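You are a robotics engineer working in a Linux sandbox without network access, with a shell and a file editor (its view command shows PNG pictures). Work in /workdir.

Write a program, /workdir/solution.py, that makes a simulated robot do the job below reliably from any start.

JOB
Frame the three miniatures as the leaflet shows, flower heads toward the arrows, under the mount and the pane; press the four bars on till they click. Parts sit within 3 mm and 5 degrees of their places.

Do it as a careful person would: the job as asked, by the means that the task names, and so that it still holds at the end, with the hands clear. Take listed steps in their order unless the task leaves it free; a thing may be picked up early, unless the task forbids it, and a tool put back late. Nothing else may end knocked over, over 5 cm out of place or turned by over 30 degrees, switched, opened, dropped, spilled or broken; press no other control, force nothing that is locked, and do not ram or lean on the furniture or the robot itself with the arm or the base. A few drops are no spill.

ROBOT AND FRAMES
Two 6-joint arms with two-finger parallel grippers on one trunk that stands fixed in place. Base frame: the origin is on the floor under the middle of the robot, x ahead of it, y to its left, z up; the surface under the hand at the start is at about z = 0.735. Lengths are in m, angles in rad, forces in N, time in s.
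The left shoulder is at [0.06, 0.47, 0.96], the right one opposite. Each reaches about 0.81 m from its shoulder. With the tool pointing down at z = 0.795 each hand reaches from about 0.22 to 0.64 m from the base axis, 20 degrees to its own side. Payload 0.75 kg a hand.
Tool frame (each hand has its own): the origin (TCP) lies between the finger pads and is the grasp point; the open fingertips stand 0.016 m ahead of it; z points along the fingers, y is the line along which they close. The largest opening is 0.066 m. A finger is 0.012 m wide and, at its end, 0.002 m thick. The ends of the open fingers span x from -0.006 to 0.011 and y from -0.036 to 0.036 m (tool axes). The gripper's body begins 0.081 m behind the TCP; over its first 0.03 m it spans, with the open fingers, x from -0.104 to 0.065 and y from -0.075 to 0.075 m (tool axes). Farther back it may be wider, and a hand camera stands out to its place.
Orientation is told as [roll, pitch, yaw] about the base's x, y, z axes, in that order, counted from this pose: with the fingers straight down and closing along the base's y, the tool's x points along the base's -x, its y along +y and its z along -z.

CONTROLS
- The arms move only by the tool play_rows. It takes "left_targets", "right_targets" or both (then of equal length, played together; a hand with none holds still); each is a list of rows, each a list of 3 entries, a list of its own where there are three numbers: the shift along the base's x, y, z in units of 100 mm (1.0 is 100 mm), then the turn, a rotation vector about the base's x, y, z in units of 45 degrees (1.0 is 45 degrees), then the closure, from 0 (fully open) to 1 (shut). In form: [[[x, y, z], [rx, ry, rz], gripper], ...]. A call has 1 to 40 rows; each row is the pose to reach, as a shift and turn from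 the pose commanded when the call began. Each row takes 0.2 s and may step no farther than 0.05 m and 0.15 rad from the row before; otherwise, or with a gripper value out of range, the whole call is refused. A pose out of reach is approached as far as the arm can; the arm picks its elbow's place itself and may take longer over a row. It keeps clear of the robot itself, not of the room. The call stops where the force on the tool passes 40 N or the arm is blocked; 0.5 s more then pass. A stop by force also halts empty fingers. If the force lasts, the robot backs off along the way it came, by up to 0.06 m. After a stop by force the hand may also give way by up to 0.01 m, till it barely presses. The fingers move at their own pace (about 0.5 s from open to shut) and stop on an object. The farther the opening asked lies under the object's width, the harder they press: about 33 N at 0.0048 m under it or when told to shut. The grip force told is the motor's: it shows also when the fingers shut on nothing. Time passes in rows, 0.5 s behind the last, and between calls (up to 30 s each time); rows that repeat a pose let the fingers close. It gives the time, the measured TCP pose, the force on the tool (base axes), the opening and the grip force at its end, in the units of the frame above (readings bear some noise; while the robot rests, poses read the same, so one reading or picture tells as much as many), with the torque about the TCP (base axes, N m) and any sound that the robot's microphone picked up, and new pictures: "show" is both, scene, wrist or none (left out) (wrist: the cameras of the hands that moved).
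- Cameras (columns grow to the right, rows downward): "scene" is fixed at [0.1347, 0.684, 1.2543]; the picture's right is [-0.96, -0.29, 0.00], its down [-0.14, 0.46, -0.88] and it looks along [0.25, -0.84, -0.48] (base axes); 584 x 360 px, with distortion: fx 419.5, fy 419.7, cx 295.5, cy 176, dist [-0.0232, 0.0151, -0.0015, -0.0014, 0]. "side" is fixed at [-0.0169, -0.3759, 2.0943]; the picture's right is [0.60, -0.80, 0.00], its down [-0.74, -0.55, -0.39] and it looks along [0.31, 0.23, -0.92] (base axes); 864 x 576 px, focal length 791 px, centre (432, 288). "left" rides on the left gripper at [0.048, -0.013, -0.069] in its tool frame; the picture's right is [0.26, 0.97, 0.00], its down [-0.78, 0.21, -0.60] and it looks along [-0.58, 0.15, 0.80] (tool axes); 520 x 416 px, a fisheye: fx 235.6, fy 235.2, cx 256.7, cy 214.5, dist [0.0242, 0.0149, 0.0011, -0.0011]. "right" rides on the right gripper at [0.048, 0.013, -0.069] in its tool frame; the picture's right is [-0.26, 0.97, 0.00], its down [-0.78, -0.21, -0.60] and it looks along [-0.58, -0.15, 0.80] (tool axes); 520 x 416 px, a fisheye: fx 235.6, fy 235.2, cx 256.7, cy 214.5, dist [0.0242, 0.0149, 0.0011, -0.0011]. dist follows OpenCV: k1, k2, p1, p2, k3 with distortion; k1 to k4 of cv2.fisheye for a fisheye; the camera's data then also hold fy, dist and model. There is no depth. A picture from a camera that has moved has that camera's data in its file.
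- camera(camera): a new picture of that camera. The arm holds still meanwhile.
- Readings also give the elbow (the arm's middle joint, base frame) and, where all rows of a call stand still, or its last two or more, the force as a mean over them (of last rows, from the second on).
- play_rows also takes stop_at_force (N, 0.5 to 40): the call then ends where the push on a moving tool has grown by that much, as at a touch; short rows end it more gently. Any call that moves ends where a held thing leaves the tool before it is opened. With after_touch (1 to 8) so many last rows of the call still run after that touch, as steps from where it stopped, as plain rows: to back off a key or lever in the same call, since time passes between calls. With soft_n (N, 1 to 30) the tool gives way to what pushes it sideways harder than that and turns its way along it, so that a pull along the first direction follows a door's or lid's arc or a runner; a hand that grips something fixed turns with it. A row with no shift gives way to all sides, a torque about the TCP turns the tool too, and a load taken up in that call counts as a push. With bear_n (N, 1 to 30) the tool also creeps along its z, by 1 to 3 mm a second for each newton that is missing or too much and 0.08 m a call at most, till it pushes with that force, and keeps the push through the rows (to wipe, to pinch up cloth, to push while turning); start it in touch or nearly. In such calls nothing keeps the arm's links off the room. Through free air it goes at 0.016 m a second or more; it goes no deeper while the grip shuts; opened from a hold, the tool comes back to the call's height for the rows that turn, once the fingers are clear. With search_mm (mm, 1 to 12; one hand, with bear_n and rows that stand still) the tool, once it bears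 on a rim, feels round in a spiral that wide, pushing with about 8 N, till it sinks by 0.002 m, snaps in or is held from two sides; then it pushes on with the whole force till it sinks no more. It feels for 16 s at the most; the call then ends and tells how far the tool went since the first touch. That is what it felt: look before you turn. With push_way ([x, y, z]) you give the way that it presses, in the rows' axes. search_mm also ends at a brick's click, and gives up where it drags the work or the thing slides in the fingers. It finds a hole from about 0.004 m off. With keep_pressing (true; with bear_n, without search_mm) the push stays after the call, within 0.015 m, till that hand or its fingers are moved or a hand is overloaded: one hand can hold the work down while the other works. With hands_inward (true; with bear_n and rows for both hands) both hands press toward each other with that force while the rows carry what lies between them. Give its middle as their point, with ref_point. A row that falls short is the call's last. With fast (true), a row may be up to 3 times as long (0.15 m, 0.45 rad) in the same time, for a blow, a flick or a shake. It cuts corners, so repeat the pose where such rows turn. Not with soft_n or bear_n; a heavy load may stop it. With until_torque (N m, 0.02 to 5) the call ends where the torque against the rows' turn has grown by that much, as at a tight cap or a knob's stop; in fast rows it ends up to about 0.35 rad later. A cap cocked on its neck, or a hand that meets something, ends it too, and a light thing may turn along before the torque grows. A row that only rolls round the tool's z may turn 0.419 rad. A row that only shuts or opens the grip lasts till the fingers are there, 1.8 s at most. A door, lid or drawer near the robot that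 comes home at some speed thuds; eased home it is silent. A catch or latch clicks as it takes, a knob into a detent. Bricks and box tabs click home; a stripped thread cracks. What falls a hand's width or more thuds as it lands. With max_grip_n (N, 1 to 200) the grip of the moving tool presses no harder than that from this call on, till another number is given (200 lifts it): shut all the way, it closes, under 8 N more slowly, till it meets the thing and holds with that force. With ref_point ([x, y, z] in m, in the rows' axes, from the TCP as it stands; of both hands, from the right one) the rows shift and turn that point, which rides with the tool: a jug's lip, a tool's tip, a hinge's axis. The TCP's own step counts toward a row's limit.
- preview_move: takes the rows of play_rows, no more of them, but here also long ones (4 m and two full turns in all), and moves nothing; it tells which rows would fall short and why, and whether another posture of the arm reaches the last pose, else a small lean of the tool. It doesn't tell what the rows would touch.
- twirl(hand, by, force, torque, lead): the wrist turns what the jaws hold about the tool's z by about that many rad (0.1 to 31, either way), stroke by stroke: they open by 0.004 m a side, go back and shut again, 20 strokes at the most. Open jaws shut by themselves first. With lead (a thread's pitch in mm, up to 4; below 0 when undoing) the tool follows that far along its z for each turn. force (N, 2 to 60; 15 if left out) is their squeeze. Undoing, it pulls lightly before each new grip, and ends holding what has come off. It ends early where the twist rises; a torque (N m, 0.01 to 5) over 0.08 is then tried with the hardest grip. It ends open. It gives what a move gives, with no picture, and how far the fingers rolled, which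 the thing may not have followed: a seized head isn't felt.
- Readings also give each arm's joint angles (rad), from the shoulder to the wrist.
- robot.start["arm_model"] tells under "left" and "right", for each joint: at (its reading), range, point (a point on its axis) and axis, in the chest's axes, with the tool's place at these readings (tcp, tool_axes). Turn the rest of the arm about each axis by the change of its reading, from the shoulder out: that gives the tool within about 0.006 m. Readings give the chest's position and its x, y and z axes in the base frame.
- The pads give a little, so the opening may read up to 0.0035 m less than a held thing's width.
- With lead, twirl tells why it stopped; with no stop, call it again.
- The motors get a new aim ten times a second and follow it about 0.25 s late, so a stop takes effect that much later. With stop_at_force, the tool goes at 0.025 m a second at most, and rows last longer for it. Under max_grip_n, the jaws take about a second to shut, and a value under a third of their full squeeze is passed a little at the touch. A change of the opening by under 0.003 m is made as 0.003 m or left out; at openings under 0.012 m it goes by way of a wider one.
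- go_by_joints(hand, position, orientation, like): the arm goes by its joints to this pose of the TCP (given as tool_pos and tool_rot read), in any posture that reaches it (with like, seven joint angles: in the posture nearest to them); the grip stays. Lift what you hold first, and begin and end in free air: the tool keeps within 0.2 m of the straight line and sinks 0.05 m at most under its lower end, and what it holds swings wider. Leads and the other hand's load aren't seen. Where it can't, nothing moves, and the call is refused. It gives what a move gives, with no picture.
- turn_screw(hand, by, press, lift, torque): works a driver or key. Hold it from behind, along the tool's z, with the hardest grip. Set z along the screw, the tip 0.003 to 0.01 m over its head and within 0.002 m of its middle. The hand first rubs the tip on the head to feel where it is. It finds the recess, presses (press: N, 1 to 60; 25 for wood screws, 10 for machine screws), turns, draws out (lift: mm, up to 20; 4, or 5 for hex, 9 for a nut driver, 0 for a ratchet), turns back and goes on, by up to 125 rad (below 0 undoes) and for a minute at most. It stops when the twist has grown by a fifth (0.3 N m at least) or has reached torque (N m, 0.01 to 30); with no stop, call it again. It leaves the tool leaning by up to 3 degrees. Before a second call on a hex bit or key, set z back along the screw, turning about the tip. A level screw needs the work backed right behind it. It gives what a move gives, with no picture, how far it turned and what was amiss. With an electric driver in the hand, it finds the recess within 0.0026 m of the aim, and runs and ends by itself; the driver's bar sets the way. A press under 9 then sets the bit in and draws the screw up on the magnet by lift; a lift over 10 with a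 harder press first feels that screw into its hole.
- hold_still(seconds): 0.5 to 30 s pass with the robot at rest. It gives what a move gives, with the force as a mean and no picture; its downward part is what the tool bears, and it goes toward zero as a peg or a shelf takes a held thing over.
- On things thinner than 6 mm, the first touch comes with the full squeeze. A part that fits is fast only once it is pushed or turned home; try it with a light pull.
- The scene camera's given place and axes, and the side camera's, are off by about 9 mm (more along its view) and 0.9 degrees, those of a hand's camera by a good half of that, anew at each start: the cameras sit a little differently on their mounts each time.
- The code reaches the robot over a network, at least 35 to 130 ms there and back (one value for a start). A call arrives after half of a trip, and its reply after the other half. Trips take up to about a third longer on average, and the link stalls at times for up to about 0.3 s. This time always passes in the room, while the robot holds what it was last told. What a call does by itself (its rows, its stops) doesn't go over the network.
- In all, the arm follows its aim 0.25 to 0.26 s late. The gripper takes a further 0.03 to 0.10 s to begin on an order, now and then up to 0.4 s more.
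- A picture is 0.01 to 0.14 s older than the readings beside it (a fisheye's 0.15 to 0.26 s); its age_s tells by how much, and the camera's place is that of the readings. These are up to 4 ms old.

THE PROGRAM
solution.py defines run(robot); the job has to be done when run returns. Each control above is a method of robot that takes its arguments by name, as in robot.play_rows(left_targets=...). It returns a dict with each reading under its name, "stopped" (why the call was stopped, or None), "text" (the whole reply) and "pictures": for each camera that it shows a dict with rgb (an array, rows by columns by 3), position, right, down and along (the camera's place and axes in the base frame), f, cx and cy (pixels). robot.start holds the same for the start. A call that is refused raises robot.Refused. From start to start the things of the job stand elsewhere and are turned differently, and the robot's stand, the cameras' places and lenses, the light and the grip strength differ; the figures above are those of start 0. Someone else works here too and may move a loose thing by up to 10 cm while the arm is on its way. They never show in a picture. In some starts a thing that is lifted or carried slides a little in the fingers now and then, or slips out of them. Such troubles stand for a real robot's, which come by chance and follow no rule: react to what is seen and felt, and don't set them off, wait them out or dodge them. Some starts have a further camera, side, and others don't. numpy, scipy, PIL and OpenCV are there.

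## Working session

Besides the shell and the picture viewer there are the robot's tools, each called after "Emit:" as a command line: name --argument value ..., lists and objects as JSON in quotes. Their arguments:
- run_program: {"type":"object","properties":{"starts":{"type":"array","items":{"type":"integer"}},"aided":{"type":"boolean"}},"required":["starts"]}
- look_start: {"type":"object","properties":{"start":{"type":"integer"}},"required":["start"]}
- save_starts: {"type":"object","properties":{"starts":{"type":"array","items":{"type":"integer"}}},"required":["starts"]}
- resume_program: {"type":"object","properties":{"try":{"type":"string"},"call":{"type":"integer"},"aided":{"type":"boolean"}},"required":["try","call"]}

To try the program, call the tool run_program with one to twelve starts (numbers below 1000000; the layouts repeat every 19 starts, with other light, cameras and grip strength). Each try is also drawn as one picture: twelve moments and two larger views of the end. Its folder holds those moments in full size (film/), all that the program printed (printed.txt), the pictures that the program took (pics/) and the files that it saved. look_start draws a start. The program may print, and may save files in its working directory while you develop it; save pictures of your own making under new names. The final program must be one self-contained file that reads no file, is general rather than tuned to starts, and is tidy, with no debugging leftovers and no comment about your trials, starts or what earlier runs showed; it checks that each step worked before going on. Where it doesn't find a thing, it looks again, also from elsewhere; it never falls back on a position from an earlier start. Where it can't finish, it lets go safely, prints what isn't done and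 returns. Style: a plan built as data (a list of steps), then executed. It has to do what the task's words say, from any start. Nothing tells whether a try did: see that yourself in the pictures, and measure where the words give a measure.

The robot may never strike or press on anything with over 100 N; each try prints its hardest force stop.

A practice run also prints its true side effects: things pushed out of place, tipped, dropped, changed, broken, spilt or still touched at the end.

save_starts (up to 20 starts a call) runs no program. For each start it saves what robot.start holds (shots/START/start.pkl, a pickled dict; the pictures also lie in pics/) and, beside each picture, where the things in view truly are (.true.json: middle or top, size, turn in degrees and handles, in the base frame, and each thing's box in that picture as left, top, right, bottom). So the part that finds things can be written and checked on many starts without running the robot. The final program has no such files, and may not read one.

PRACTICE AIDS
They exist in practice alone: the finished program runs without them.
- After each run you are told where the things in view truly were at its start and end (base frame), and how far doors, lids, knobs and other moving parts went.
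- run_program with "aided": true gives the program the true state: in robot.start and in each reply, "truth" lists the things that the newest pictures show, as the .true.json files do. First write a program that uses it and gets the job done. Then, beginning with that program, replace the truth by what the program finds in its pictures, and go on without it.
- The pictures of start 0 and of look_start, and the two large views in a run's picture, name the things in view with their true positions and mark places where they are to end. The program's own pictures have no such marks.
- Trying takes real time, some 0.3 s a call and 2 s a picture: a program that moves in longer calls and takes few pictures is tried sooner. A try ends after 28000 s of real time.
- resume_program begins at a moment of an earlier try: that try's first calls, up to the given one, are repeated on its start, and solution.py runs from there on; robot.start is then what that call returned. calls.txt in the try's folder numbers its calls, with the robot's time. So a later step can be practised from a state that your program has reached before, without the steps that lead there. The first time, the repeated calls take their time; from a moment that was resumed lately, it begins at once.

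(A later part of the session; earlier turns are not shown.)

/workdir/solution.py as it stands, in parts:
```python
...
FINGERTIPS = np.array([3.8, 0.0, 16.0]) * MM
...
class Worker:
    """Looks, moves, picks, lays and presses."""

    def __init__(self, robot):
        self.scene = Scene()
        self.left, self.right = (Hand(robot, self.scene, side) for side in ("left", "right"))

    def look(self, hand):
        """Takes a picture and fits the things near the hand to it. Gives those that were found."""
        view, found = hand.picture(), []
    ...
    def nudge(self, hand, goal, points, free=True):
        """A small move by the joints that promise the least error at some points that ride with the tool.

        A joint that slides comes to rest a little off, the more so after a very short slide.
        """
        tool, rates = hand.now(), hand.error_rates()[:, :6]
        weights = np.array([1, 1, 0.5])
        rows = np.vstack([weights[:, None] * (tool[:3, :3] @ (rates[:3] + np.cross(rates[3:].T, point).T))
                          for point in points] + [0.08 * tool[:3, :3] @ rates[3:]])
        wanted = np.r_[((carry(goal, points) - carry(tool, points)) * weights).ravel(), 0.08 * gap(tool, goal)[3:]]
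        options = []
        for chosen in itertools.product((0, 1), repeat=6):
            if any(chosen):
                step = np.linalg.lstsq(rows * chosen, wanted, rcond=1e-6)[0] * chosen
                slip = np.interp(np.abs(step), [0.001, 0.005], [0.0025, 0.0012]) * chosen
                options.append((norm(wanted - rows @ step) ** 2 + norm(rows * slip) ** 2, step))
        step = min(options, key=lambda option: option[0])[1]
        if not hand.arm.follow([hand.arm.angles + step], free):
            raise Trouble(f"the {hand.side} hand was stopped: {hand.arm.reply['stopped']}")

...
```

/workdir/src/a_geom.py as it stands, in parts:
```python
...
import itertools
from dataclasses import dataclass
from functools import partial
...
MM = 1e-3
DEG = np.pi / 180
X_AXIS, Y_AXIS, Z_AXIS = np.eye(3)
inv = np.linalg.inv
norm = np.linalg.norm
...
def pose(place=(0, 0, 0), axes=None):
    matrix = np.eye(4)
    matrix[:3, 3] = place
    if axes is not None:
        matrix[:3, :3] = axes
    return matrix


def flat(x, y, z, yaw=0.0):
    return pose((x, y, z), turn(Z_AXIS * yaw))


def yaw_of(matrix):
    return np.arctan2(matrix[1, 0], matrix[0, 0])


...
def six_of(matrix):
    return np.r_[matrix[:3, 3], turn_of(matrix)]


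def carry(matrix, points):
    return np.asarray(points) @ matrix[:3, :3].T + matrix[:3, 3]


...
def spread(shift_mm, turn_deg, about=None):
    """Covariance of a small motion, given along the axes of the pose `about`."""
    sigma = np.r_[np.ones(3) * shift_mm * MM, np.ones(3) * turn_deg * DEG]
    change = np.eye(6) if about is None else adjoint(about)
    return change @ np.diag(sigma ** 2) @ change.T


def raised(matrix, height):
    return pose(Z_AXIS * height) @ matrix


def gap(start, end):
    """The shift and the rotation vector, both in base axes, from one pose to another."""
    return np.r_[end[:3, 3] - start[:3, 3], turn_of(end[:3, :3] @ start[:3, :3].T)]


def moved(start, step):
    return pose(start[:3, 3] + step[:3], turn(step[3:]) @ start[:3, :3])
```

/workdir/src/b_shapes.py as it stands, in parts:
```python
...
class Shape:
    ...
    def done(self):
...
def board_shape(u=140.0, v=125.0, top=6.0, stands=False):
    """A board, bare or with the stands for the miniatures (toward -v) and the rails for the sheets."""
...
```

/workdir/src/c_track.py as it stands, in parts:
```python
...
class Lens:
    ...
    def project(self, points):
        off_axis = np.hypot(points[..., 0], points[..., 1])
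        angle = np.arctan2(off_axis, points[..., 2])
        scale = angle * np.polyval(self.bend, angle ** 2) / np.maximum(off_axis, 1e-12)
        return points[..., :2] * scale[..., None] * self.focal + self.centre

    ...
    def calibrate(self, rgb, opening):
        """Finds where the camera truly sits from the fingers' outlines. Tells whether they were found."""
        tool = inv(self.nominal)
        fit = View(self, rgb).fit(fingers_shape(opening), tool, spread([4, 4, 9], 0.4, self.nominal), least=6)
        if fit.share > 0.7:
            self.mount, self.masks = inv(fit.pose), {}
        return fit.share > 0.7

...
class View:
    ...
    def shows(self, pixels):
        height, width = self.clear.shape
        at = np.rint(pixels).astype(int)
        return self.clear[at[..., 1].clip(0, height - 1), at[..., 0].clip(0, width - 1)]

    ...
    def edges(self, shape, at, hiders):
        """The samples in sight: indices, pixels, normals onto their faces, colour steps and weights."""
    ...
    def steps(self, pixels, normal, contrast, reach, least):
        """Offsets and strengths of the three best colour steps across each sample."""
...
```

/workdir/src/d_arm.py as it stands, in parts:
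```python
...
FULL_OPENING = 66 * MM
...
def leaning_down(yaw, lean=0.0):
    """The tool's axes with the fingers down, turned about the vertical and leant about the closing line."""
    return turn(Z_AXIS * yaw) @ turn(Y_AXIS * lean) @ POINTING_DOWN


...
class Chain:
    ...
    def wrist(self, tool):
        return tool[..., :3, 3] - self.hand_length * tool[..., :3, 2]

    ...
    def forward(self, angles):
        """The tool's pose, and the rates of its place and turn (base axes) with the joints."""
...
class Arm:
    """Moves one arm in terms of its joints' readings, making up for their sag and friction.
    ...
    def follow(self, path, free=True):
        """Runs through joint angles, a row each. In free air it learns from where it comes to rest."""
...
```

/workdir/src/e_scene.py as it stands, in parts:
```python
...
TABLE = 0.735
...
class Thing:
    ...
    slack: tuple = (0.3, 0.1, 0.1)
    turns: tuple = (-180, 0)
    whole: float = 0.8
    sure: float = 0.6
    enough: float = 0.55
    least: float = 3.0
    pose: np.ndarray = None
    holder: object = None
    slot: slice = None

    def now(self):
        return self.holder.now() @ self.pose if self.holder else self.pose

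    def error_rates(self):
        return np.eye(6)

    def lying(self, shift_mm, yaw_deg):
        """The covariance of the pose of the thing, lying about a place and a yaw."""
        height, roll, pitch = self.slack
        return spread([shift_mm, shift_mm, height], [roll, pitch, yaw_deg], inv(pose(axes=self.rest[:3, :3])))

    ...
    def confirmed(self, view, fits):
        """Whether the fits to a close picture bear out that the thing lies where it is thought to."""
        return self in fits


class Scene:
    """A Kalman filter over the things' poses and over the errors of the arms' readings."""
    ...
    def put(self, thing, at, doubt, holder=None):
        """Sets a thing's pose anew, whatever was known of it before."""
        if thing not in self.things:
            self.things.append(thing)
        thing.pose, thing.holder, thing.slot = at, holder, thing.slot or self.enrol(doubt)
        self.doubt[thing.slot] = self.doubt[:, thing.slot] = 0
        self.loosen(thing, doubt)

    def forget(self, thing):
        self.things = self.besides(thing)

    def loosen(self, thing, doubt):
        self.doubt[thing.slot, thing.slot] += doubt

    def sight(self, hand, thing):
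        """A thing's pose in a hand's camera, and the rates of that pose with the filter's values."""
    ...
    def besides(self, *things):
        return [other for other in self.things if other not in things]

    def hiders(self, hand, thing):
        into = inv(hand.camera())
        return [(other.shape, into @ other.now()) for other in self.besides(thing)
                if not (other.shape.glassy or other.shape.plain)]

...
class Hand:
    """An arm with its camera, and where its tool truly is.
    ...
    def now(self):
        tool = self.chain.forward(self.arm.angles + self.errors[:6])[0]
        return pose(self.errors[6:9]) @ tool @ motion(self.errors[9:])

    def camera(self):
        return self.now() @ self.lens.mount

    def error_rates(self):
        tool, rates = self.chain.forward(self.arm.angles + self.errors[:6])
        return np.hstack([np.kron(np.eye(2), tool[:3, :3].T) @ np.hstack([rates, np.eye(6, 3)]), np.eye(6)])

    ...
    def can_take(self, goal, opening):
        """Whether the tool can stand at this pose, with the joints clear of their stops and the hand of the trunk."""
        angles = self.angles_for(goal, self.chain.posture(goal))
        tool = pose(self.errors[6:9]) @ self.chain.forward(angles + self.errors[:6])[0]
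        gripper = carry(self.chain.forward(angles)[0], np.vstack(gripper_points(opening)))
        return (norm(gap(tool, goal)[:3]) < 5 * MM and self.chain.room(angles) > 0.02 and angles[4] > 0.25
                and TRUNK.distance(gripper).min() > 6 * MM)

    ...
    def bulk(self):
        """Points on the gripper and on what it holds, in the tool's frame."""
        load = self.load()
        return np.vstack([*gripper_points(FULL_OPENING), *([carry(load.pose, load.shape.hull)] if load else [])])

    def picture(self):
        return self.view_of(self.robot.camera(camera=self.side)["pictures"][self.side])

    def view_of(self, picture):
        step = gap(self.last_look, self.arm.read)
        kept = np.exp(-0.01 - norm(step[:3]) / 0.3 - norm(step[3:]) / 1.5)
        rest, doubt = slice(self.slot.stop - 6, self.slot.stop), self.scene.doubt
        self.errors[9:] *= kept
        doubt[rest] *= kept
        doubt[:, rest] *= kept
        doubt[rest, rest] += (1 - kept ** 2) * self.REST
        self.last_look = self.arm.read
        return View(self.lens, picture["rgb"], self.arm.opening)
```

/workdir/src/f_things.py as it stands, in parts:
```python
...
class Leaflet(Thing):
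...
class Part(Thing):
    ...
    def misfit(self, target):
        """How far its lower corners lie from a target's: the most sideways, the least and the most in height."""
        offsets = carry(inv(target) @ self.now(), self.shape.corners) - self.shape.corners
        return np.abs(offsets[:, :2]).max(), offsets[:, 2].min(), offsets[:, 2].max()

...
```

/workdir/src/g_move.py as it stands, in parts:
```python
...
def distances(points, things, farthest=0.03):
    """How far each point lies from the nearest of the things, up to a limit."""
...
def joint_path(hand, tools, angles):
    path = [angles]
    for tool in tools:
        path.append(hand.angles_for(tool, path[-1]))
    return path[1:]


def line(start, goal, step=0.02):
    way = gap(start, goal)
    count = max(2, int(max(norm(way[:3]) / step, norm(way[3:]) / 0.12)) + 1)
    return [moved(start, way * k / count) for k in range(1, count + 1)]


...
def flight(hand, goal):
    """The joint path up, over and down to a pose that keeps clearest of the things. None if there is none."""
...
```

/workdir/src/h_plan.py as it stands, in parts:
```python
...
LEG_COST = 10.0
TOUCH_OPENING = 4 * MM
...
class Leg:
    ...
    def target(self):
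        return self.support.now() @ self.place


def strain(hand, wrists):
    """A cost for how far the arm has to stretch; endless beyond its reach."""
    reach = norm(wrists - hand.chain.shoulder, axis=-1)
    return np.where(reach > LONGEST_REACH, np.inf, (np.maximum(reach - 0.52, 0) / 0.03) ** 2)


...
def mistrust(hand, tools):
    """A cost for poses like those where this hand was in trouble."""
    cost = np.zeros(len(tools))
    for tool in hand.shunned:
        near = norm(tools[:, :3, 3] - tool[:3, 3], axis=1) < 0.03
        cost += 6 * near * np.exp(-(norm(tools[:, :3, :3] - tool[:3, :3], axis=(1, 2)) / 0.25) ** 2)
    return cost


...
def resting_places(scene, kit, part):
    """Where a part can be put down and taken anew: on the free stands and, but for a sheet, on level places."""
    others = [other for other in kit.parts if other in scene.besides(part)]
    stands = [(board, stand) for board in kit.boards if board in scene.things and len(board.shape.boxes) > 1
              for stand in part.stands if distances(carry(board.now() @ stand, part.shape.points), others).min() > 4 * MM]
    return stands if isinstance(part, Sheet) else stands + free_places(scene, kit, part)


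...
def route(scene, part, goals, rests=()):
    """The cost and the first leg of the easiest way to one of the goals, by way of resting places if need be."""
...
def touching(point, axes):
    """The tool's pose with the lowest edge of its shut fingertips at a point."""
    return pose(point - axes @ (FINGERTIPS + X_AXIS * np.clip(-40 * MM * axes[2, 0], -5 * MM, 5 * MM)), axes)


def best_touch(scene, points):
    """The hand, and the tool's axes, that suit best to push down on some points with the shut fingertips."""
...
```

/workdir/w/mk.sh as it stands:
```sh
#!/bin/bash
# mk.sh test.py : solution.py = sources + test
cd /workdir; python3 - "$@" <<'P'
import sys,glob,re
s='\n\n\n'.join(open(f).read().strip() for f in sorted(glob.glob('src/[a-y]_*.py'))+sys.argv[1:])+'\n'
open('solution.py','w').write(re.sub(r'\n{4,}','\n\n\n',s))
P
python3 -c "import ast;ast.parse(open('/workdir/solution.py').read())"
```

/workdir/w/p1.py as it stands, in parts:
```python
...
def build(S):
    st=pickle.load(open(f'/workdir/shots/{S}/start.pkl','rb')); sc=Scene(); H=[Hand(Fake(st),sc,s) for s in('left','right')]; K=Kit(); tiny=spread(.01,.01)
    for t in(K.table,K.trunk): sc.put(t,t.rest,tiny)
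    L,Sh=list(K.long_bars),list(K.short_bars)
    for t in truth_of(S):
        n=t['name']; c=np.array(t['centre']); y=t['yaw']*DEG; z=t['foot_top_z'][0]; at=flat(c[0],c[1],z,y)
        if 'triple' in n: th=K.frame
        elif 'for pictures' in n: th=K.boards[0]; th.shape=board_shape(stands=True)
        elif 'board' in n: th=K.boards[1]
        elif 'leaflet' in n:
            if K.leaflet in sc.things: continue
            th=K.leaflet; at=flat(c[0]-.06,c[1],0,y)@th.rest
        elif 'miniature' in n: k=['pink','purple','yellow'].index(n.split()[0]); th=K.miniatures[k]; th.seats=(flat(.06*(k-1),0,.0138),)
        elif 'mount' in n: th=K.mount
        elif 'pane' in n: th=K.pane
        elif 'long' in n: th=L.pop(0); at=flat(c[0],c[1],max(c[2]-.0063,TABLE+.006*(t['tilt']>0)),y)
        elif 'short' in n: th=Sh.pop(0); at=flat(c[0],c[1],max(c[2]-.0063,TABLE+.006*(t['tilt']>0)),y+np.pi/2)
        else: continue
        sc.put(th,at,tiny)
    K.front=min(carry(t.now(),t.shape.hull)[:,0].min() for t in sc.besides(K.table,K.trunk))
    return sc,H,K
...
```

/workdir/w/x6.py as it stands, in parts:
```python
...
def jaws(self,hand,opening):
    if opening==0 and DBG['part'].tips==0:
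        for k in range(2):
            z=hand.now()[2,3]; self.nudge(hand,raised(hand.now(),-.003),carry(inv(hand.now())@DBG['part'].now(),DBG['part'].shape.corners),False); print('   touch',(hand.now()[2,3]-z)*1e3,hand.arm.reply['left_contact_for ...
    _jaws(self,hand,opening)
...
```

```bash
cd /workdir; python3 - <<'P'
def sub(f,a,b):
    s=open(f).read(); assert s.count(a)==1,(f,a,s.count(a)); open(f,'w').write(s.replace(a,b))
f='src/h_plan.py'
sub(f,'near = norm(tools[:, :3, 3] - tool[:3, 3], axis=1) < 0.03','near = norm(tools[:, :2, 3] - tool[:2, 3], axis=1) < 0.03')
f='src/e_scene.py'
sub(f,'''        return self.view_of(self.robot.camera(camera=self.side)["pictures"][self.side])
''','''        reply = self.robot.camera(camera=self.side)
        self.arm.snaps += "snap" in reply["text"]
        return self.view_of(reply["pictures"][self.side])
''')
sub(f,'''        self.last_look = self.arm.read
        return View''','''        self.last_look = self.arm.read
        self.calibrated = self.calibrated or self.lens.calibrate(picture["rgb"], self.arm.opening)
        return View''')
sub(f,'''    slot: slice = None
''','''    slot: slice = None
    lost_at: np.ndarray = None
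''')
P
cat > src/i_skills.py <<'P'
# ---------------------------------------------------------------- skills

TIP_POINTS = FINGERTIPS + np.array([(20, 0, 0), (-10, 17, 0), (-10, -17, 0)]) * MM


class Trouble(Exception):
    """Something did not go as meant; the step may be tried again."""


class Worker:
    """Looks, moves, picks, lays and presses."""

    def __init__(self, robot):
        self.scene, self.kit = Scene(), Kit()
        self.hands = [Hand(robot, self.scene, side) for side in ("left", "right")]
        for fixed in (self.kit.table, self.kit.trunk):
            self.scene.put(fixed, fixed.rest, spread(0.01, 0.01))

    def look(self, hand, *loose):
        """Takes a picture and follows the things in it, of which some may have moved. Gives it and their fits."""
        view, fits, load = hand.picture(), {}, hand.load()
        for thing in sorted(self.scene.things, key=lambda thing: (thing is not load, -len(thing.shape.boxes))):
            if len(thing.shape.points) and norm(gap(thing.now(), hand.now())[:3]) < 0.4:
                leeway = thing.lying(5, 3) if thing in loose else None
                if thing is load:
                    leeway = spread([4, 0.2, 4], [1, 8, 1], inv(load.pose) @ pose(FINGERTIPS))
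                fits[thing] = self.scene.track(hand, view, thing, leeway)
        return view, {thing: fit for thing, fit in fits.items() if fit}

    def lose(self, thing, reason):
        thing.lost_at = thing.now()
        self.scene.forget(thing)
        raise Trouble(f"the {thing.name} {reason}")

    def confirm(self, hand, thing):
        """Looks whether a thing is still in its place. One that was missed and then found there again is believed."""
        view, fits = self.look(hand, thing)
        believed = thing.lost_at is not None and norm(gap(thing.lost_at, thing.now())[:3]) < 8 * MM
        invisible = not len(thing.shape.points) or (thing.shape.glassy and thing.holder is self.kit.frame)
        if not (believed or invisible or thing.confirmed(view, fits)):
            self.lose(thing, "is not where it was")

    def go(self, hand, path, free=True):
        arrived, part = hand.arm.follow(path, free), hand.load()
        reason = hand.arm.reply["stopped"] or "it could not reach its goal"
        if part and not arrived:
            self.jaws(hand, 0)
        if part and hand.arm.opening < part.width - 6 * MM:
            self.lose(part, f"slipped out of the {hand.side} hand")
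        if not arrived:
            hand.shunned.append(hand.chain.forward(path[-1] + hand.errors[:6])[0])
            raise Trouble(f"the {hand.side} hand stopped: {reason}")

    def steer(self, hand, goal, free=True):
        self.go(hand, joint_path(hand, line(hand.now(), goal), hand.arm.angles), free)

    def fly(self, hand, goal):
        path = flight(hand, goal)
        if path is None:
            hand.shunned.append(goal)
            raise Trouble(f"the {hand.side} hand has no clear way to its goal")
        self.go(hand, path)

    def park(self, hand):
        goal = pose((0.3, np.copysign(0.52, hand.chain.shoulder[1]), 0.92), leaning_down(0))
        if norm(gap(hand.now(), goal)[:3]) > 0.05:
            self.fly(hand, goal)

    def travel(self, hand, goal, opening=None):
        """Takes the other hand out of the way and this one to a pose, setting empty jaws on the way."""
        self.park(next(other for other in self.hands if other is not hand))
        if opening is not None and not hand.load():
            hand.arm.closure = 1 - opening / FULL_OPENING
        self.fly(hand, goal)

    def jaws(self, hand, opening):
        hand.arm.closure = 1 - opening / FULL_OPENING
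        hand.arm.play([hand.arm.aim])

    def nudge(self, hand, goal, points, free=True):
        """A small move by the joints that promise the least error at some points that ride with the tool.

        A joint that slides comes to rest a little off, the more so after a very short slide.
        """
        tool, rates = hand.now(), hand.error_rates()[:, :6]
        weights = np.array([1, 1, 0.5])
        rows = np.vstack([weights[:, None] * (tool[:3, :3] @ (rates[:3] + np.cross(rates[3:].T, point).T))
                          for point in points] + [0.08 * tool[:3, :3] @ rates[3:]])
        wanted = np.r_[((carry(goal, points) - carry(tool, points)) * weights).ravel(), 0.08 * gap(tool, goal)[3:]]
        options = []
        for chosen in itertools.product((0, 1), repeat=6):
            if any(chosen):
                step = np.linalg.lstsq(rows * chosen, wanted, rcond=1e-6)[0] * chosen
                slip = np.interp(np.abs(step), [0.001, 0.005], [0.0025, 0.0012]) * chosen
                options.append((norm(wanted - rows @ step) ** 2 + norm(rows * slip) ** 2, step))
        self.go(hand, [hand.arm.angles + min(options, key=lambda option: option[0])[1]], free)

    def settle(self, hand, goal, points, sideways, upward, free=True):
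        """Nudges the tool until some points that ride with it are near their goal. Tells whether they were at once."""
        for count in range(8):
            off = np.abs(carry(goal, points) - carry(hand.now(), points))
            if off[:, :2].max() < sideways and off[:, 2].max() < upward:
                break
            self.nudge(hand, goal, points, free)
        return count == 0

    def pick(self, part, leg):
        hand, planned = leg.hand, part.now()

        def over(height):
            return raised(part.now() @ leg.grip, height)

        top = part.shape.size[2] - carry(leg.grip, FINGERTIPS)[2] + 5 * MM * abs(leg.grip[2, 0])
        points = carry(inv(leg.grip), part.shape.corners.clip(-0.05, 0.05))
        self.travel(hand, over(0.075), part.opening)
        for height in (top + 0.02, top + 0.005):
            self.confirm(hand, part)
            change = gap(planned, part.now())
            if norm(change[:3]) > 0.015 or norm(change[3:]) > 8 * DEG:
                raise Trouble(f"the {part.name} lies otherwise than it seemed from afar")
            self.steer(hand, over(height))
        for height, upward in ((top + 0.004, 1.5 * MM), (0, 0.7 * MM), (0, 1 * MM)):
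            self.settle(hand, over(height), points, 1.2 * MM, upward, free=height > 0)
            self.look(hand)
        self.jaws(hand, 0)
        if abs(hand.arm.opening - part.width + 1.5 * MM) > 3.5 * MM + 10 * MM * abs(leg.grip[2, 1]):
            self.jaws(hand, part.opening)
            hand.shunned.append(hand.now())
            self.lose(part, "was not caught by the jaws")
        held = inv(hand.now()) @ part.now()
        held[1, 3] -= carry(held, part.shape.size * Z_AXIS / 2)[1]
        roll = abs(leg.grip[2, 1]) / DEG
        self.scene.put(part, held, spread([0.8, 0.3, 0.8 + roll / 10], [0.8 + roll / 2, 1, 1], inv(held) @ pose(FINGERTIPS)), hand)
        self.look(hand)
        self.steer(hand, raised(hand.now(), 0.03))
        self.look(hand)

    def lay(self, part, leg):
        hand, framed = leg.hand, leg.support is self.kit.frame
        rim, proud, play = (part.rim, part.proud, 0.5 * MM) if framed else (0, 0, 2.5 * MM)

        def over(height):
            return raised(leg.target(), height) @ inv(part.pose)

        def corners():
            return carry(part.pose, part.shape.corners)

        self.travel(hand, over(rim + 0.04))
        for height in (rim + 0.014, None):
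            self.confirm(hand, leg.support)
            slide = six_of(pose(-FINGERTIPS) @ part.pose @ leg.grip @ pose(FINGERTIPS))
            if norm(slide[:3]) > 2.5 * MM or norm(slide[3:]) > 5 * DEG:
                raise Trouble(f"the {part.name} slid in the jaws")
            if height:
                self.steer(hand, over(height))
        for _ in range(3):
            for _ in range(3):
                self.settle(hand, over(rim + 0.0025), corners(), play, 1.3 * MM)
                self.look(hand)
                if part.misfit(leg.target())[0] < 1.4 * play:
                    break
            for _ in range(4):
                lowest = part.misfit(leg.target())[1]
                self.nudge(hand, over(max(lowest - 4 * MM, proud - MM)), corners(), free=False)
                self.scene.loosen(self.kit.frame, spread([0.2, 0.2, 0], [0, 0, 0.1]))
                self.look(hand, leg.support)
                if part.misfit(leg.target())[2] < proud + 1.2 * MM:
                    return
            if part.misfit(leg.target())[2] < proud + 2 * MM:
                return

    def release(self, part, leg):
        """Opens the jaws, rises and looks how the part lies."""
        hand = leg.hand
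        self.jaws(hand, min(part.opening, part.width + 8 * MM))
        at = inv(leg.target()) @ part.now()
        self.scene.put(part, leg.place @ flat(*at[:2, 3], 0, yaw_of(at)), spread([0.7, 0.7, 2], [2, 1.5, 1]), leg.support)
        self.steer(hand, raised(hand.now(), 0.035))
        self.confirm(hand, part)

    def put_down(self, part):
        leg = route(self.scene, part, resting_places(self.scene, self.kit, part))[1]
        if leg is None:
            raise Trouble(f"there is no place to put the {part.name} down")
        self.lay(part, leg)
        self.release(part, leg)

    def toucher(self, thing, points):
        hand, axes = best_touch(self.scene, carry(thing.now(), points))
        if hand is None:
            raise Trouble(f"no hand reaches the {thing.name}")
        return hand, axes

    def touch(self, hand, axes, thing, point):
        """Sets the shut fingertips down lightly on a point of the frame or of a thing in it. Gives their height."""
        def over(height):
            return raised(touching(carry(thing.now(), point), axes), height)

        self.travel(hand, over(0.04), TOUCH_OPENING)
        self.confirm(hand, self.kit.frame)
        self.steer(hand, over(0.014))
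        self.look(hand)
        self.settle(hand, over(0.006), TIP_POINTS, 1.2 * MM, 1.5 * MM)
        for height in (0.002, -0.002, -0.004):
            self.nudge(hand, over(height), TIP_POINTS, free=False)
        return carry(hand.now(), FINGERTIPS)[2] - self.kit.frame.now()[2, 3]

    def rub(self, hand, shifts):
        """Moves the fingertips along a level track while they bear on what they touch."""
        start = raised(hand.now(), -4 * MM)
        for shift in shifts:
            self.steer(hand, pose(shift) @ start, free=False)

    def lift_off(self, hand):
        self.steer(hand, raised(hand.now(), 0.035))
        self.scene.loosen(self.kit.frame, spread([1, 1, 0], [0, 0, 0.5]))
        self.confirm(hand, self.kit.frame)
P
cat > src/j_job.py <<'P'
# ---------------------------------------------------------------- the job

TABLE_SPOTS = [(0.3, -0.03), (0.51, -0.08), (0.52, -0.28), (0.55, -0.47), (0.3, -0.42), (0.3, -0.22),
               (0.3, 0.1), (0.48, 0.2), (0.48, 0.38), (0.3, 0.35)]
WAYS_TO_LOOK = [(0.235, 0), (0.19, 35 * DEG), (0.19, -35 * DEG)]


class Framer(Worker):
    """The steps of the job, each of which makes one attempt."""

    def knows(self, things):
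        return all(thing in self.scene.things for thing in things)

    def look_at(self, spot, distance, yaw, lean=None):
        """Looks at a spot of the table. Gives the hand and its picture, or nothing if no hand gets there."""
        axes = leaning_down(yaw, -np.interp(spot[0], (0.3, 0.65), (0, 33 * DEG)) if lean is None else lean)
        tool = pose((max(spot[0], 0.28), spot[1], TABLE) - distance * axes[:, 2], axes)
        nearest = sorted(self.hands, key=lambda hand: abs(hand.chain.shoulder[1] - spot[1]))
        for hand in [hand for hand in nearest if hand.load()] or nearest:
            room = distances(carry(tool, hand.bulk()), self.scene.besides(hand.load())).min()
            if room > 0.012 and strain(hand, hand.chain.wrist(tool)) < np.inf and hand.can_take(tool, FULL_OPENING):
                self.travel(hand, tool, FULL_OPENING)
                return hand, self.look(hand)[0]
        return None, None

    def find(self, things, also=()):
        """Looks for things, first where they were lost and then all over the table, and for some more on the way."""
        lost = [thing.lost_at[:2, 3] for thing in things if thing.lost_at is not None and not self.knows([thing])]
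        stops = [(spot, way, ()) for spot in lost for way in WAYS_TO_LOOK]
        stops += [(spot, way, () if way[1] else also) for way in WAYS_TO_LOOK for spot in TABLE_SPOTS]
        for spot, way, extra in stops:
            missing = [thing for thing in (*extra, *things) if not self.knows([thing])]
            if not missing:
                return
            hand, view = self.look_at(spot, *way)
            for thing in missing if hand else ():
                low, high = np.add(spot, (-0.17, -0.25)), np.add(spot, (0.3, 0.25))
                if thing is self.kit.leaflet:
                    low, high = self.kit.frame.now()[:2, 3] + [(0, -0.2), (0.3, 0.2)]
                if self.scene.discover(hand, view, thing, low, high):
                    self.kit.front = min(self.kit.front, carry(thing.now(), thing.shape.hull)[:, 0].min() + 5 * MM)
        if not self.knows(things):
            raise Trouble("not found: " + ", ".join(thing.name for thing in things if not self.knows([thing])))

    def find_parts(self):
        kit = self.kit
        self.find(kit.parts, kit.boards)
        pictures = np.median([part.now()[:3, 3] for part in (*kit.miniatures, kit.mount, kit.pane)], 0)
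        for board in kit.boards:
            if self.knows([board]) and not any(part.seated for part in kit.parts):
                if norm(board.now()[:3, 3] - pictures) < 0.15:
                    board.shape = board_shape(stands=True)

    def read_leaflet(self):
        """Gives each miniature the seat in which the leaflet's drawing from above shows its flower."""
        leaflet, hues = self.kit.leaflet, []
        for distance, yaw in ((0.165, 0), (0.18, 20 * DEG), (0.18, -20 * DEG)):
            foot = carry(leaflet.now(), DRAWN_WINDOWS[1] * X_AXIS)
            hand, view = self.look_at(foot[:2], distance, yaw, -40 * DEG)
            at = hand and inv(hand.camera()) @ leaflet.now()
            if hand and view.shows(view.project(carry(at, DRAWN_WINDOWS))).all():
                hues.append(leaflet.hues(view, at))
                scores = {order: np.mean(hues, 0)[order, range(3)].sum() for order in itertools.permutations(range(3))}
                second, best = sorted(scores, key=scores.get)[-2:]
                if scores[best] > scores[second] + 0.03:
                    for miniature, window in zip(self.kit.miniatures, best):
                        miniature.seats = (flat((window - 1) * 60 * MM, 0, 13.8 * MM),)
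                    return
        self.lose(leaflet, "could not be read")

    def overreach(self, reach):
        """How far the frame lies beyond where the nearer arm, stretched so far, gets to its middle."""
        x, y, _ = self.kit.frame.now()[:3, 3]
        ahead, across, _ = min((np.abs((x, y, 0) - hand.chain.shoulder) for hand in self.hands), key=norm)
        return ahead - np.sqrt(reach ** 2 - (across - 0.085) ** 2)

    def pull_frame(self):
        """Draws the frame toward the robot by its near wall, as far as is needed and there is room."""
        frame = self.kit.frame
        for part in filter(None, (hand.load() for hand in self.hands)):
            self.put_down(part)
        others = [thing for thing in self.scene.besides(frame, self.kit.table) if thing.holder is not frame]
        outline = carry(frame.now(), frame.shape.points * (1, 1, 0.2))
        pulls = np.linspace(self.overreach(0.555), self.overreach(0.575), 6)
        pull = next((pull for pull in pulls if distances(outline - pull * X_AXIS, others).min() > 6 * MM), pulls[-1])
        point = np.array([0, -39, 38 if any(bar.seated and bar.pose[1, 3] < -0.03 for bar in self.kit.bars) else 13.8]) * MM
        hand, axes = self.toucher(frame, [point])
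        self.touch(hand, axes, frame, point)
        start = hand.now()
        self.rub(hand, [-share * pull * X_AXIS for share in np.linspace(0, 1, 5)])
        self.scene.put(frame, pose(gap(start, hand.now())[:3] * (1, 1, 0)) @ frame.pose, frame.lying(5, 4))
        self.lift_off(hand)

    def next_leg(self, part):
        taken = [bar.pose[:3, 3] for bar in self.kit.bars if bar.seated]
        goals = [(self.kit.frame, seat) for seat in part.seats if all(norm(seat[:3, 3] - spot) > 0.02 for spot in taken)]
        cost, leg = route(self.scene, part, goals)
        if cost > 2 * LEG_COST:
            cost, leg = route(self.scene, part, goals, resting_places(self.scene, self.kit, part))
        if leg is None:
            raise Trouble(f"there is no way to bring the {part.name} to its place")
        return leg

    def bring(self, part):
        """Carries a part to its seat, or to a resting place on the way there."""
        if part.holder not in self.hands or not self.knows([part]):
            self.pick(part, self.next_leg(part))
        leg = self.next_leg(part)
        snaps = leg.hand.arm.snaps
        self.lay(part, leg)
        self.release(part, leg)
        if leg.support is self.kit.frame:
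            aside, _, highest = part.misfit(leg.target())
            part.fast = isinstance(part, Bar) and leg.hand.arm.snaps > snaps
            part.seated = part.fast or (aside < 2.2 * MM and highest < part.proud + 2 * MM)

    def feel_pane(self):
        """Feels whether the pane lies lower than the frame's rim, and rubs it in while it doesn't."""
        frame, pane = self.kit.frame, self.kit.pane
        rim, middle = np.array([(30, -39, 25), (0, 0, 24)]) * MM
        hand, axes = self.toucher(frame, [rim, middle])
        level = self.touch(hand, axes, frame, rim)
        for size in (4 * MM, 6 * MM, 0):
            pane.fast = self.touch(hand, axes, frame, middle) < level - 0.4 * MM
            if pane.fast or not size:
                break
            track = np.array([(1, 1, 0), (-1, 1, 0), (-1, -1, 0), (1, -1, 0), (1, 1, 0), (0, 0, 0)])
            self.rub(hand, size * track @ frame.now()[:3, :3].T)
            self.lift_off(hand)
        pane.seated = pane.fast
        self.lift_off(hand)

    def press(self, bar):
        """Pushes a bar down, harder and harder, until it clicks."""
        top = bar.shape.size * Z_AXIS
        hand, axes = self.toucher(bar, [top])
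        arm, snaps = hand.arm, hand.arm.snaps
        self.touch(hand, axes, bar, top)
        start, aim = hand.now(), arm.aim
        for depth in np.arange(3, 37, 3) * MM:
            if arm.snaps > snaps or norm(gap(start, hand.now())[:3]) > 6 * MM or not arm.play([raised(aim, -depth)]):
                break
        bar.seated = bar.fast = arm.snaps > snaps
        if bar.fast:
            seat = min(bar.seats, key=lambda seat: bar.misfit(self.kit.frame.now() @ seat)[0])
            self.scene.put(bar, seat, spread(0.4, 0.2), self.kit.frame)
        else:
            hand.shunned.append(start)
            self.scene.loosen(bar, spread(1, 1))
        self.lift_off(hand)

    def withdraw(self):
        """Puts down what is still held and takes both hands clear."""
        for hand in sorted(self.hands, key=lambda hand: hand.load() is None):
            for _ in range(3):
                with suppress(Trouble, hand.robot.Refused):
                    if hand.load():
                        self.put_down(hand.load())
                    self.park(hand)
                    break


@dataclass
class Step:
    name: str
    attempt: Callable
    done: Callable
    tries: int


def make_plan(framer):
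    kit = framer.kit

    def laying(part):
        return Step(f"lay the {part.name} in", partial(framer.bring, part), lambda: part.seated, 14)

    def pressing(bar):
        return Step(f"press the {bar.name} on", partial(framer.press, bar), lambda: bar.fast, 6)

    return [
        Step("find the frame", partial(framer.find, [kit.frame]), lambda: framer.knows([kit.frame]), 3),
        Step("find the leaflet", partial(framer.find, [kit.leaflet]), lambda: framer.knows([kit.leaflet]), 3),
        Step("read the leaflet", framer.read_leaflet, lambda: all(part.seats for part in kit.miniatures), 3),
        Step("find the parts", framer.find_parts, lambda: framer.knows(kit.parts), 3),
        Step("bring the frame within reach", framer.pull_frame, lambda: framer.overreach(0.58) < 0, 5),
        *map(laying, (*kit.miniatures, kit.mount, kit.pane)),
        Step("feel that the pane lies flat", framer.feel_pane, lambda: kit.pane.fast, 5),
        *(step for bar in kit.bars for step in (laying(bar), pressing(bar))),
    ]


def run(robot):
    framer = Framer(robot)
    plan = make_plan(framer)
    while (step := next((step for step in plan if not step.done()), None)) and step.tries:
        try:
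            step.attempt()
        except (Trouble, robot.Refused) as trouble:
            print(f"{step.name}: {trouble}")
        step.tries -= not step.done()
    framer.withdraw()
    print("Not done: " + "; ".join(step.name for step in plan if not step.done()) if step else "Done.")
P
sed -i 's/^from dataclasses import dataclass$/from contextlib import suppress\nfrom dataclasses import dataclass/' src/a_geom.py
cat > w/dbg.py <<'P'
import pickle,time,re,traceback
np.set_printoptions(suppress=True,precision=1,linewidth=220)
def draw(v,items,s=2,gamma=.7):
    im=cv2.resize((255*(v.rgb[...,::-1].clip(0,255)/255)**gamma).astype(np.uint8),None,fx=s,fy=s,interpolation=cv2.INTER_CUBIC)
    for sh,at,hid in items:
        idx,px,n,c,w=v.edges(sh,at,hid)
        if not len(idx): continue
        o,st=v.steps(px,n,c,2,1.0); ok=((np.abs(o)<.7)&(st>0)).any(1)
        for p,k in zip(px,ok): cv2.circle(im,tuple(np.rint(((p+.5)*s-.5)*16).astype(int)),14,(0,255,0) if k else (0,0,255),-1,cv2.LINE_AA,4)
    return im
DBG=dict(n=0,fits=[],leg=None,part=None,phase='',t=0,calls=0,truth={},nudges=0)
nm=lambda t:''.join(w[:(1 if w in('first','second','one','other') else 5)] for w in t.name.split()[:2] if w!='miniature')
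_match=Scene.match
def match(self,hand,view,thing,extra=0,start=None):
    fit,acc=_match(self,hand,view,thing,extra,start); rec=[thing,fit,self.hiders(hand,thing),False,six_of(inv(self.sight(hand,thing)[0])@fit.pose),np.ndim(extra)>0]
    DBG['fits'].append(rec)
    def accept(): rec[3]=True; acc()
    return fit,accept
Scene.match=match
_look=Worker.look
def look(self,hand,*a):
    DBG['fits']=[]; view,fits=_look(self,hand,*a); DBG['n']+=1; n=DBG['n']
    recs=[r for r in DBG['fits'] if (fits[r[0]] is r[1] if r[0] in fits else not r[5])]
    s=' '.join('%s%s%s:%d/%.2f%s'%(nm(t),'' if ok else '=' if t in fits else '!','W'*wide,f.found,f.share,'' if max(norm(e[:3])*1e3,norm(e[3:])/DEG)<1 else '(%.1fmm,%.1fd)'%(norm(e[:3])*1e3,norm(e[3:])/DEG)) for t,f,h,ok,e,wide in recs if f.found>6 or t in a)
    print(' L%d t=%.0f c%d n%d %s'%(n,DBG['t'],DBG['calls'],DBG['nudges'],s),end=''); DBG['nudges']=0
    p,leg=DBG['part'],DBG['leg']
    if DBG['phase'] in('pick','lay','release'):
        if p.holder is hand: e=six_of(inv(leg.grip)@inv(p.pose)); print('\n     held',e[:3]*1e3,e[3:]/DEG,end='')
        elif DBG['phase']=='pick': e=gap(p.now()@leg.grip,hand.now()); print('\n     tool',e[:3]*1e3,e[3:]/DEG,end='')
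        if DBG['phase']!='pick': e=six_of(inv(leg.target())@p.now()); print('  part',e[:3]*1e3,e[3:]/DEG,'F',np.array(hand.arm.reply[hand.side+'_contact_force']),end='')
        print(' w %.1f'%(hand.arm.opening*1e3),end='')
    print()
    cv2.imwrite('L%03d.jpg'%n,draw(view,[(t.shape,f.pose,h) for t,f,h,ok,e,wide in recs]))
    pickle.dump(dict(side=hand.side,camera=hand.camera(),tool=hand.now(),opening=hand.arm.opening,mount=hand.lens.mount,call=DBG['calls'],things={t.name:(t.now(),t.holder and getattr(t.holder,'name','hand')) for t in self.scene.things},rgb=cv2.imencode('.png',view.rgb.astype(np.uint8))[1]),open('L%03d.pkl'%n,'wb'))
    return view,fits
Worker.look=look
def wrap(name):
    f=getattr(Worker,name)
    def g(self,part,leg):
        DBG.update(part=part,leg=leg,phase=name)
        if name!='release': print('==',name,part.name,leg.hand.side,'grip',leg.grip[:3,3]*1e3,'lean %.0f roll %.0f'%(np.arcsin(leg.grip[2,0])/DEG,np.arcsin(leg.grip[2,1])/DEG),'on',leg.support.name,'from',part.now()[:3,3]*1e3,'to',leg.target()[:3,3]*1e3)
        try: return f(self,part,leg)
        finally: DBG['phase']=''
    setattr(Worker,name,g)
for _n in('pick','lay','release'): wrap(_n)
_touch=Worker.touch
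def touch(self,hand,axes,thing,point):
    print('== touch',thing.name,point*1e3,hand.side,'lean %.0f'%(np.arccos(-axes[2,2])/DEG)); DBG['phase']='touch'; z=_touch(self,hand,axes,thing,point)
    print('   tips',carry(inv(thing.now())@hand.now(),FINGERTIPS)*1e3,'z %.2f'%(z*1e3),'F',hand.arm.reply[hand.side+'_contact_force']); DBG.update(phase='push',p0=hand.now(),hand=hand); return z
Worker.touch=touch
_lift=Worker.lift_off
def lift_off(self,hand): DBG['phase']=''; print(); _lift(self,hand)
Worker.lift_off=lift_off
_nudge=Worker.nudge
def nudge(self,*a,**k): DBG['nudges']+=1; _nudge(self,*a,**k)
Worker.nudge=nudge
_disc=Scene.discover
def discover(self,hand,view,thing,*a,**k):
    ok=_disc(self,hand,view,thing,*a,**k)
    if ok: print('   found',thing.name,thing.now()[:3,3]*1e3,'%.0f'%(yaw_of(thing.now())/DEG),'tilt %.0f'%(np.arccos(thing.now()[2,2])/DEG))
    return ok
Scene.discover=discover
_hues=Leaflet.hues
def hues(self,view,at): h=_hues(self,view,at); print('   hues',(h*100).round(0).tolist()); return h
Leaflet.hues=hues
class Spy:
    def __init__(s,r): s.r=r; s.start=r.start; s.Refused=r.Refused
    def __getattr__(s,n):
        def f(**k):
            rep=getattr(s.r,n)(**k); DBG['calls']+=1; DBG['t']=rep.get('t',DBG['t'])
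            for l in rep['text'].split('\n'):
                if re.search('heard|stopped|short by',l): print('   >> c%d'%DBG['calls'],l[:200])
            for t in rep.get('truth',()) if n=='camera' else ():
                key=t['name']; c=np.array(t['centre']); old=DBG['truth'].setdefault(key,[])
                if all(norm(c-o)>.006 for o in old):
                    held=DBG['part'] is not None and isinstance(DBG['part'].holder,Hand) and DBG['part'].name.split()[-2:][0] in key and DBG['part'] in DBG['W'].scene.things
                    if len(old)>=1+('bar' in key and 'board' not in key) and not held: print('   TRUTH',key,c*1e3,t['yaw'],t['tilt'])
                    if not held: old.append(c)
            return rep
        return f
_take=Arm.take
def take(self,reply):
    _take(self,reply)
    if DBG['phase']=='push' and DBG['hand'].arm is self: print('  ',gap(DBG['p0'],DBG['hand'].now())[:3]*1e3,'%.0fN'%reply[self.side+'_contact_force'][2],end='')
Arm.take=take
_init=Worker.__init__
def init(self,robot): _init(self,robot); DBG['W']=self
Worker.__init__=init
_run=run
def run(robot):
    t0=time.time()
    try: _run(Spy(robot))
    except Exception: traceback.print_exc(file=__import__('sys').stdout)
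    print('robot time %.0f real %.0f cpu %.0f looks %d'%(DBG['t'],time.time()-t0,time.process_time(),DBG['n']))
P
w/mk.sh w/dbg.py
```

```text
(no output)
```

Emit:
run_program --starts '[1]' --aided true

```text
start 1: the program ran to its end; ended at 905 s after 638 calls; force stops 0; side effects: none; picture: runs/012_start1/film.png
truly, at the start (base frame, m): triple picture frame middle [0.404, -0.03, 0.751], turned -85.0 degrees; pink cosmos miniature middle [0.327, 0.173, 0.749], turned -83.0 degrees; purple agapanthus miniature middle [0.308, 0.331, 0.749], turned -83.0 degrees; yellow daisy miniature middle [0.318, 0.252, 0.749], turned -83.0 degrees; green window mount middle [0.402, 0.262, 0.75], turned -83.0 degrees; clear pane middle [0.491, 0.272, 0.75], turned -83.0 degrees; long frame bar middle [0.496, -0.154, 0.746], turned 89.0 degrees; long frame bar middle [0.4, -0.317, 0.747], turned -96.0 degrees; short frame bar middle [0.293, -0.298, 0.747], turned 72.0 degrees; short frame bar middle [0.277, -0.182, 0.747], turned -142.0 degrees; board for frame bars middle [0.375, -0.314, 0.738], turned -96.0 degrees; board for pictures middle [0.402, 0.262, 0.742], turned -83.0 degrees; leaflet middle [0.622, -0.035, 0.882], turned -90.0 degrees
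truly, at the end (base frame, m): triple picture frame middle [0.407, -0.024, 0.751], turned -85.0 degrees; pink cosmos miniature middle [0.403, 0.035, 0.752], turned -85.0 degrees; purple agapanthus miniature middle [0.407, -0.024, 0.752], turned -85.0 degrees; yellow daisy miniature middle [0.413, -0.084, 0.752], turned -85.0 degrees; green window mount middle [0.408, -0.025, 0.756], turned -85.0 degrees; clear pane middle [0.406, -0.025, 0.758], turned -85.0 degrees; long frame bar middle [0.37, -0.028, 0.767], turned 95.0 degrees; long frame bar middle [0.444, -0.021, 0.767], turned 95.0 degrees; short frame bar middle [0.293, -0.298, 0.747], turned 72.0 degrees; short frame bar middle [0.257, -0.098, 0.741], turned -179.0 degrees; board for frame bars middle [0.375, -0.314, 0.738], turned -96.0 degrees; board for pictures middle [0.402, 0.262, 0.742], turned -83.0 degrees
07 n0 fshort=:84/0.86 oboard:72/1.00 oboard:72/1.00
 L214 t=855 c609 n0 fshort:85/0.86 flong!:13/0.11(1.9mm,2.8d) oboard:93/1.00 oboard:93/1.00 sshort:48/0.81
 L215 t=860 c611 n0 fshort=:92/0.94 leafl:33/1.00(1.2mm,0.2d) slong!:19/0.11(6.5mm,1.8d) oboard:108/1.00 oboard:108/1.00 sshort:57/0.93
 L216 t=865 c613 n0 fshort=:92/0.91 leafl:66/1.00(1.1mm,0.2d) flong!:10/0.05(5.3mm,2.4d) slong!:21/0.10(1.1mm,1.2d) oboard:52/1.00 oboard:52/1.00
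 L217 t=869 c615 n0 fshort=:80/0.80 leafl:115/1.00 oboard:82/1.00 oboard:82/1.00 sshort:25/0.95
 L218 t=873 c617 n0 fshort=:84/0.83 slong!:8/0.21(6.4mm,2.9d) oboard:38/1.00 oboard:38/1.00
 L219 t=877 c619 n0 fshort=:88/0.87 oboard:87/1.00 oboard:86/0.99 sshort:42/0.66
 L220 t=882 c621 n0 fshort=:76/0.77 leafl:35/1.00 flong!:10/0.10 oboard:109/1.00 oboard:109/1.00 sshort:26/0.93
find the frame: not found: frame
== lay first short bar right grip [ 3.7 -0.2 19.2] lean -0 roll -0 on table from [ 297.8 -215.7  905. ] to [ 260. -100.  735.]
 L221 t=887 c623 n0 fshort=:84/0.85 mount!:9/0.16(4.2mm,0.7d) flong!:23/0.16(7.7mm,4.8d) slong!:14/0.18(4.7mm,3.0d) oboard:40/0.93 oboard:41/0.93
     held [-0.  0. -0.] [-0.  0. -0.]  part [ 0.5 -0.6 38.2] [0.1 0.4 0.1] F [0.6 1.8 5.5] w 20.2
 L222 t=889 c625 n0 fshort=:84/0.85 flong!:18/0.22(8.2mm,0.6d) slong!:7/0.16 oboard:32/0.92 oboard:31/0.91
     held [-0.  0. -0.] [-0.  0. -0.]  part [-2.1  1.1 13.5] [-0.1  0.   0.1] F [-4.6 -8.3  3.7] w 20.2
 L223 t=893 c630 n4 fshort=:82/0.83 flong!:12/0.18(5.6mm,4.1d) oboard:20/1.00 oboard:20/1.00
     held [-0.  0. -0.] [-0.  0. -0.]  part [ 1.6 -0.3  1.6] [ 0.  -0.5  0. ] F [ 2.5  5.1 -7.8] w 20.2
 L224 t=894 c632 n1 fshort=:82/0.83 flong!:11/0.16(2.1mm,0.3d) oboard:23/0.96 oboard:23/0.96 sshort!:8/0.80
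     held [-0.  0. -0.] [-0.  0. -0.]  part [-1.5  1.3  1.5] [0.4 0.3 0. ] F [0.4 0.2 4.6] w 20.2
 L225 t=896 c634 n1 fshort=:84/0.85 flong!:12/0.18(2.8mm,4.1d) slong!:11/0.29(14.7mm,1.4d) oboard:20/1.00 oboard:20/1.00
     held [-0.  0. -0.] [-0.  0. -0.]  part [0.2 0.3 0.3] [ 0.1 -0.   0. ] F [-3.  -4.8  4.3] w 20.2
   TRUTH short frame bar [257. -98. 741.] -179.0 0
 L226 t=899 c637 n0 fshort:115/1.00 flong!:25/0.18(5.2mm,2.9d) slong!:11/0.22(3.7mm,1.9d) oboard:37/1.00 oboard:38/1.00 sshort:15/0.75  part [-0.2  0.2 -0.3] [ 0.4  0.  -0.2] F [ 0.3 -1.1 -8. ] w 28.3
Not done: find the frame; lay the first short bar in; press the first short bar on; lay the second short bar in; press the second short bar on
robot time 905 real 1206 cpu 264 looks 226
```

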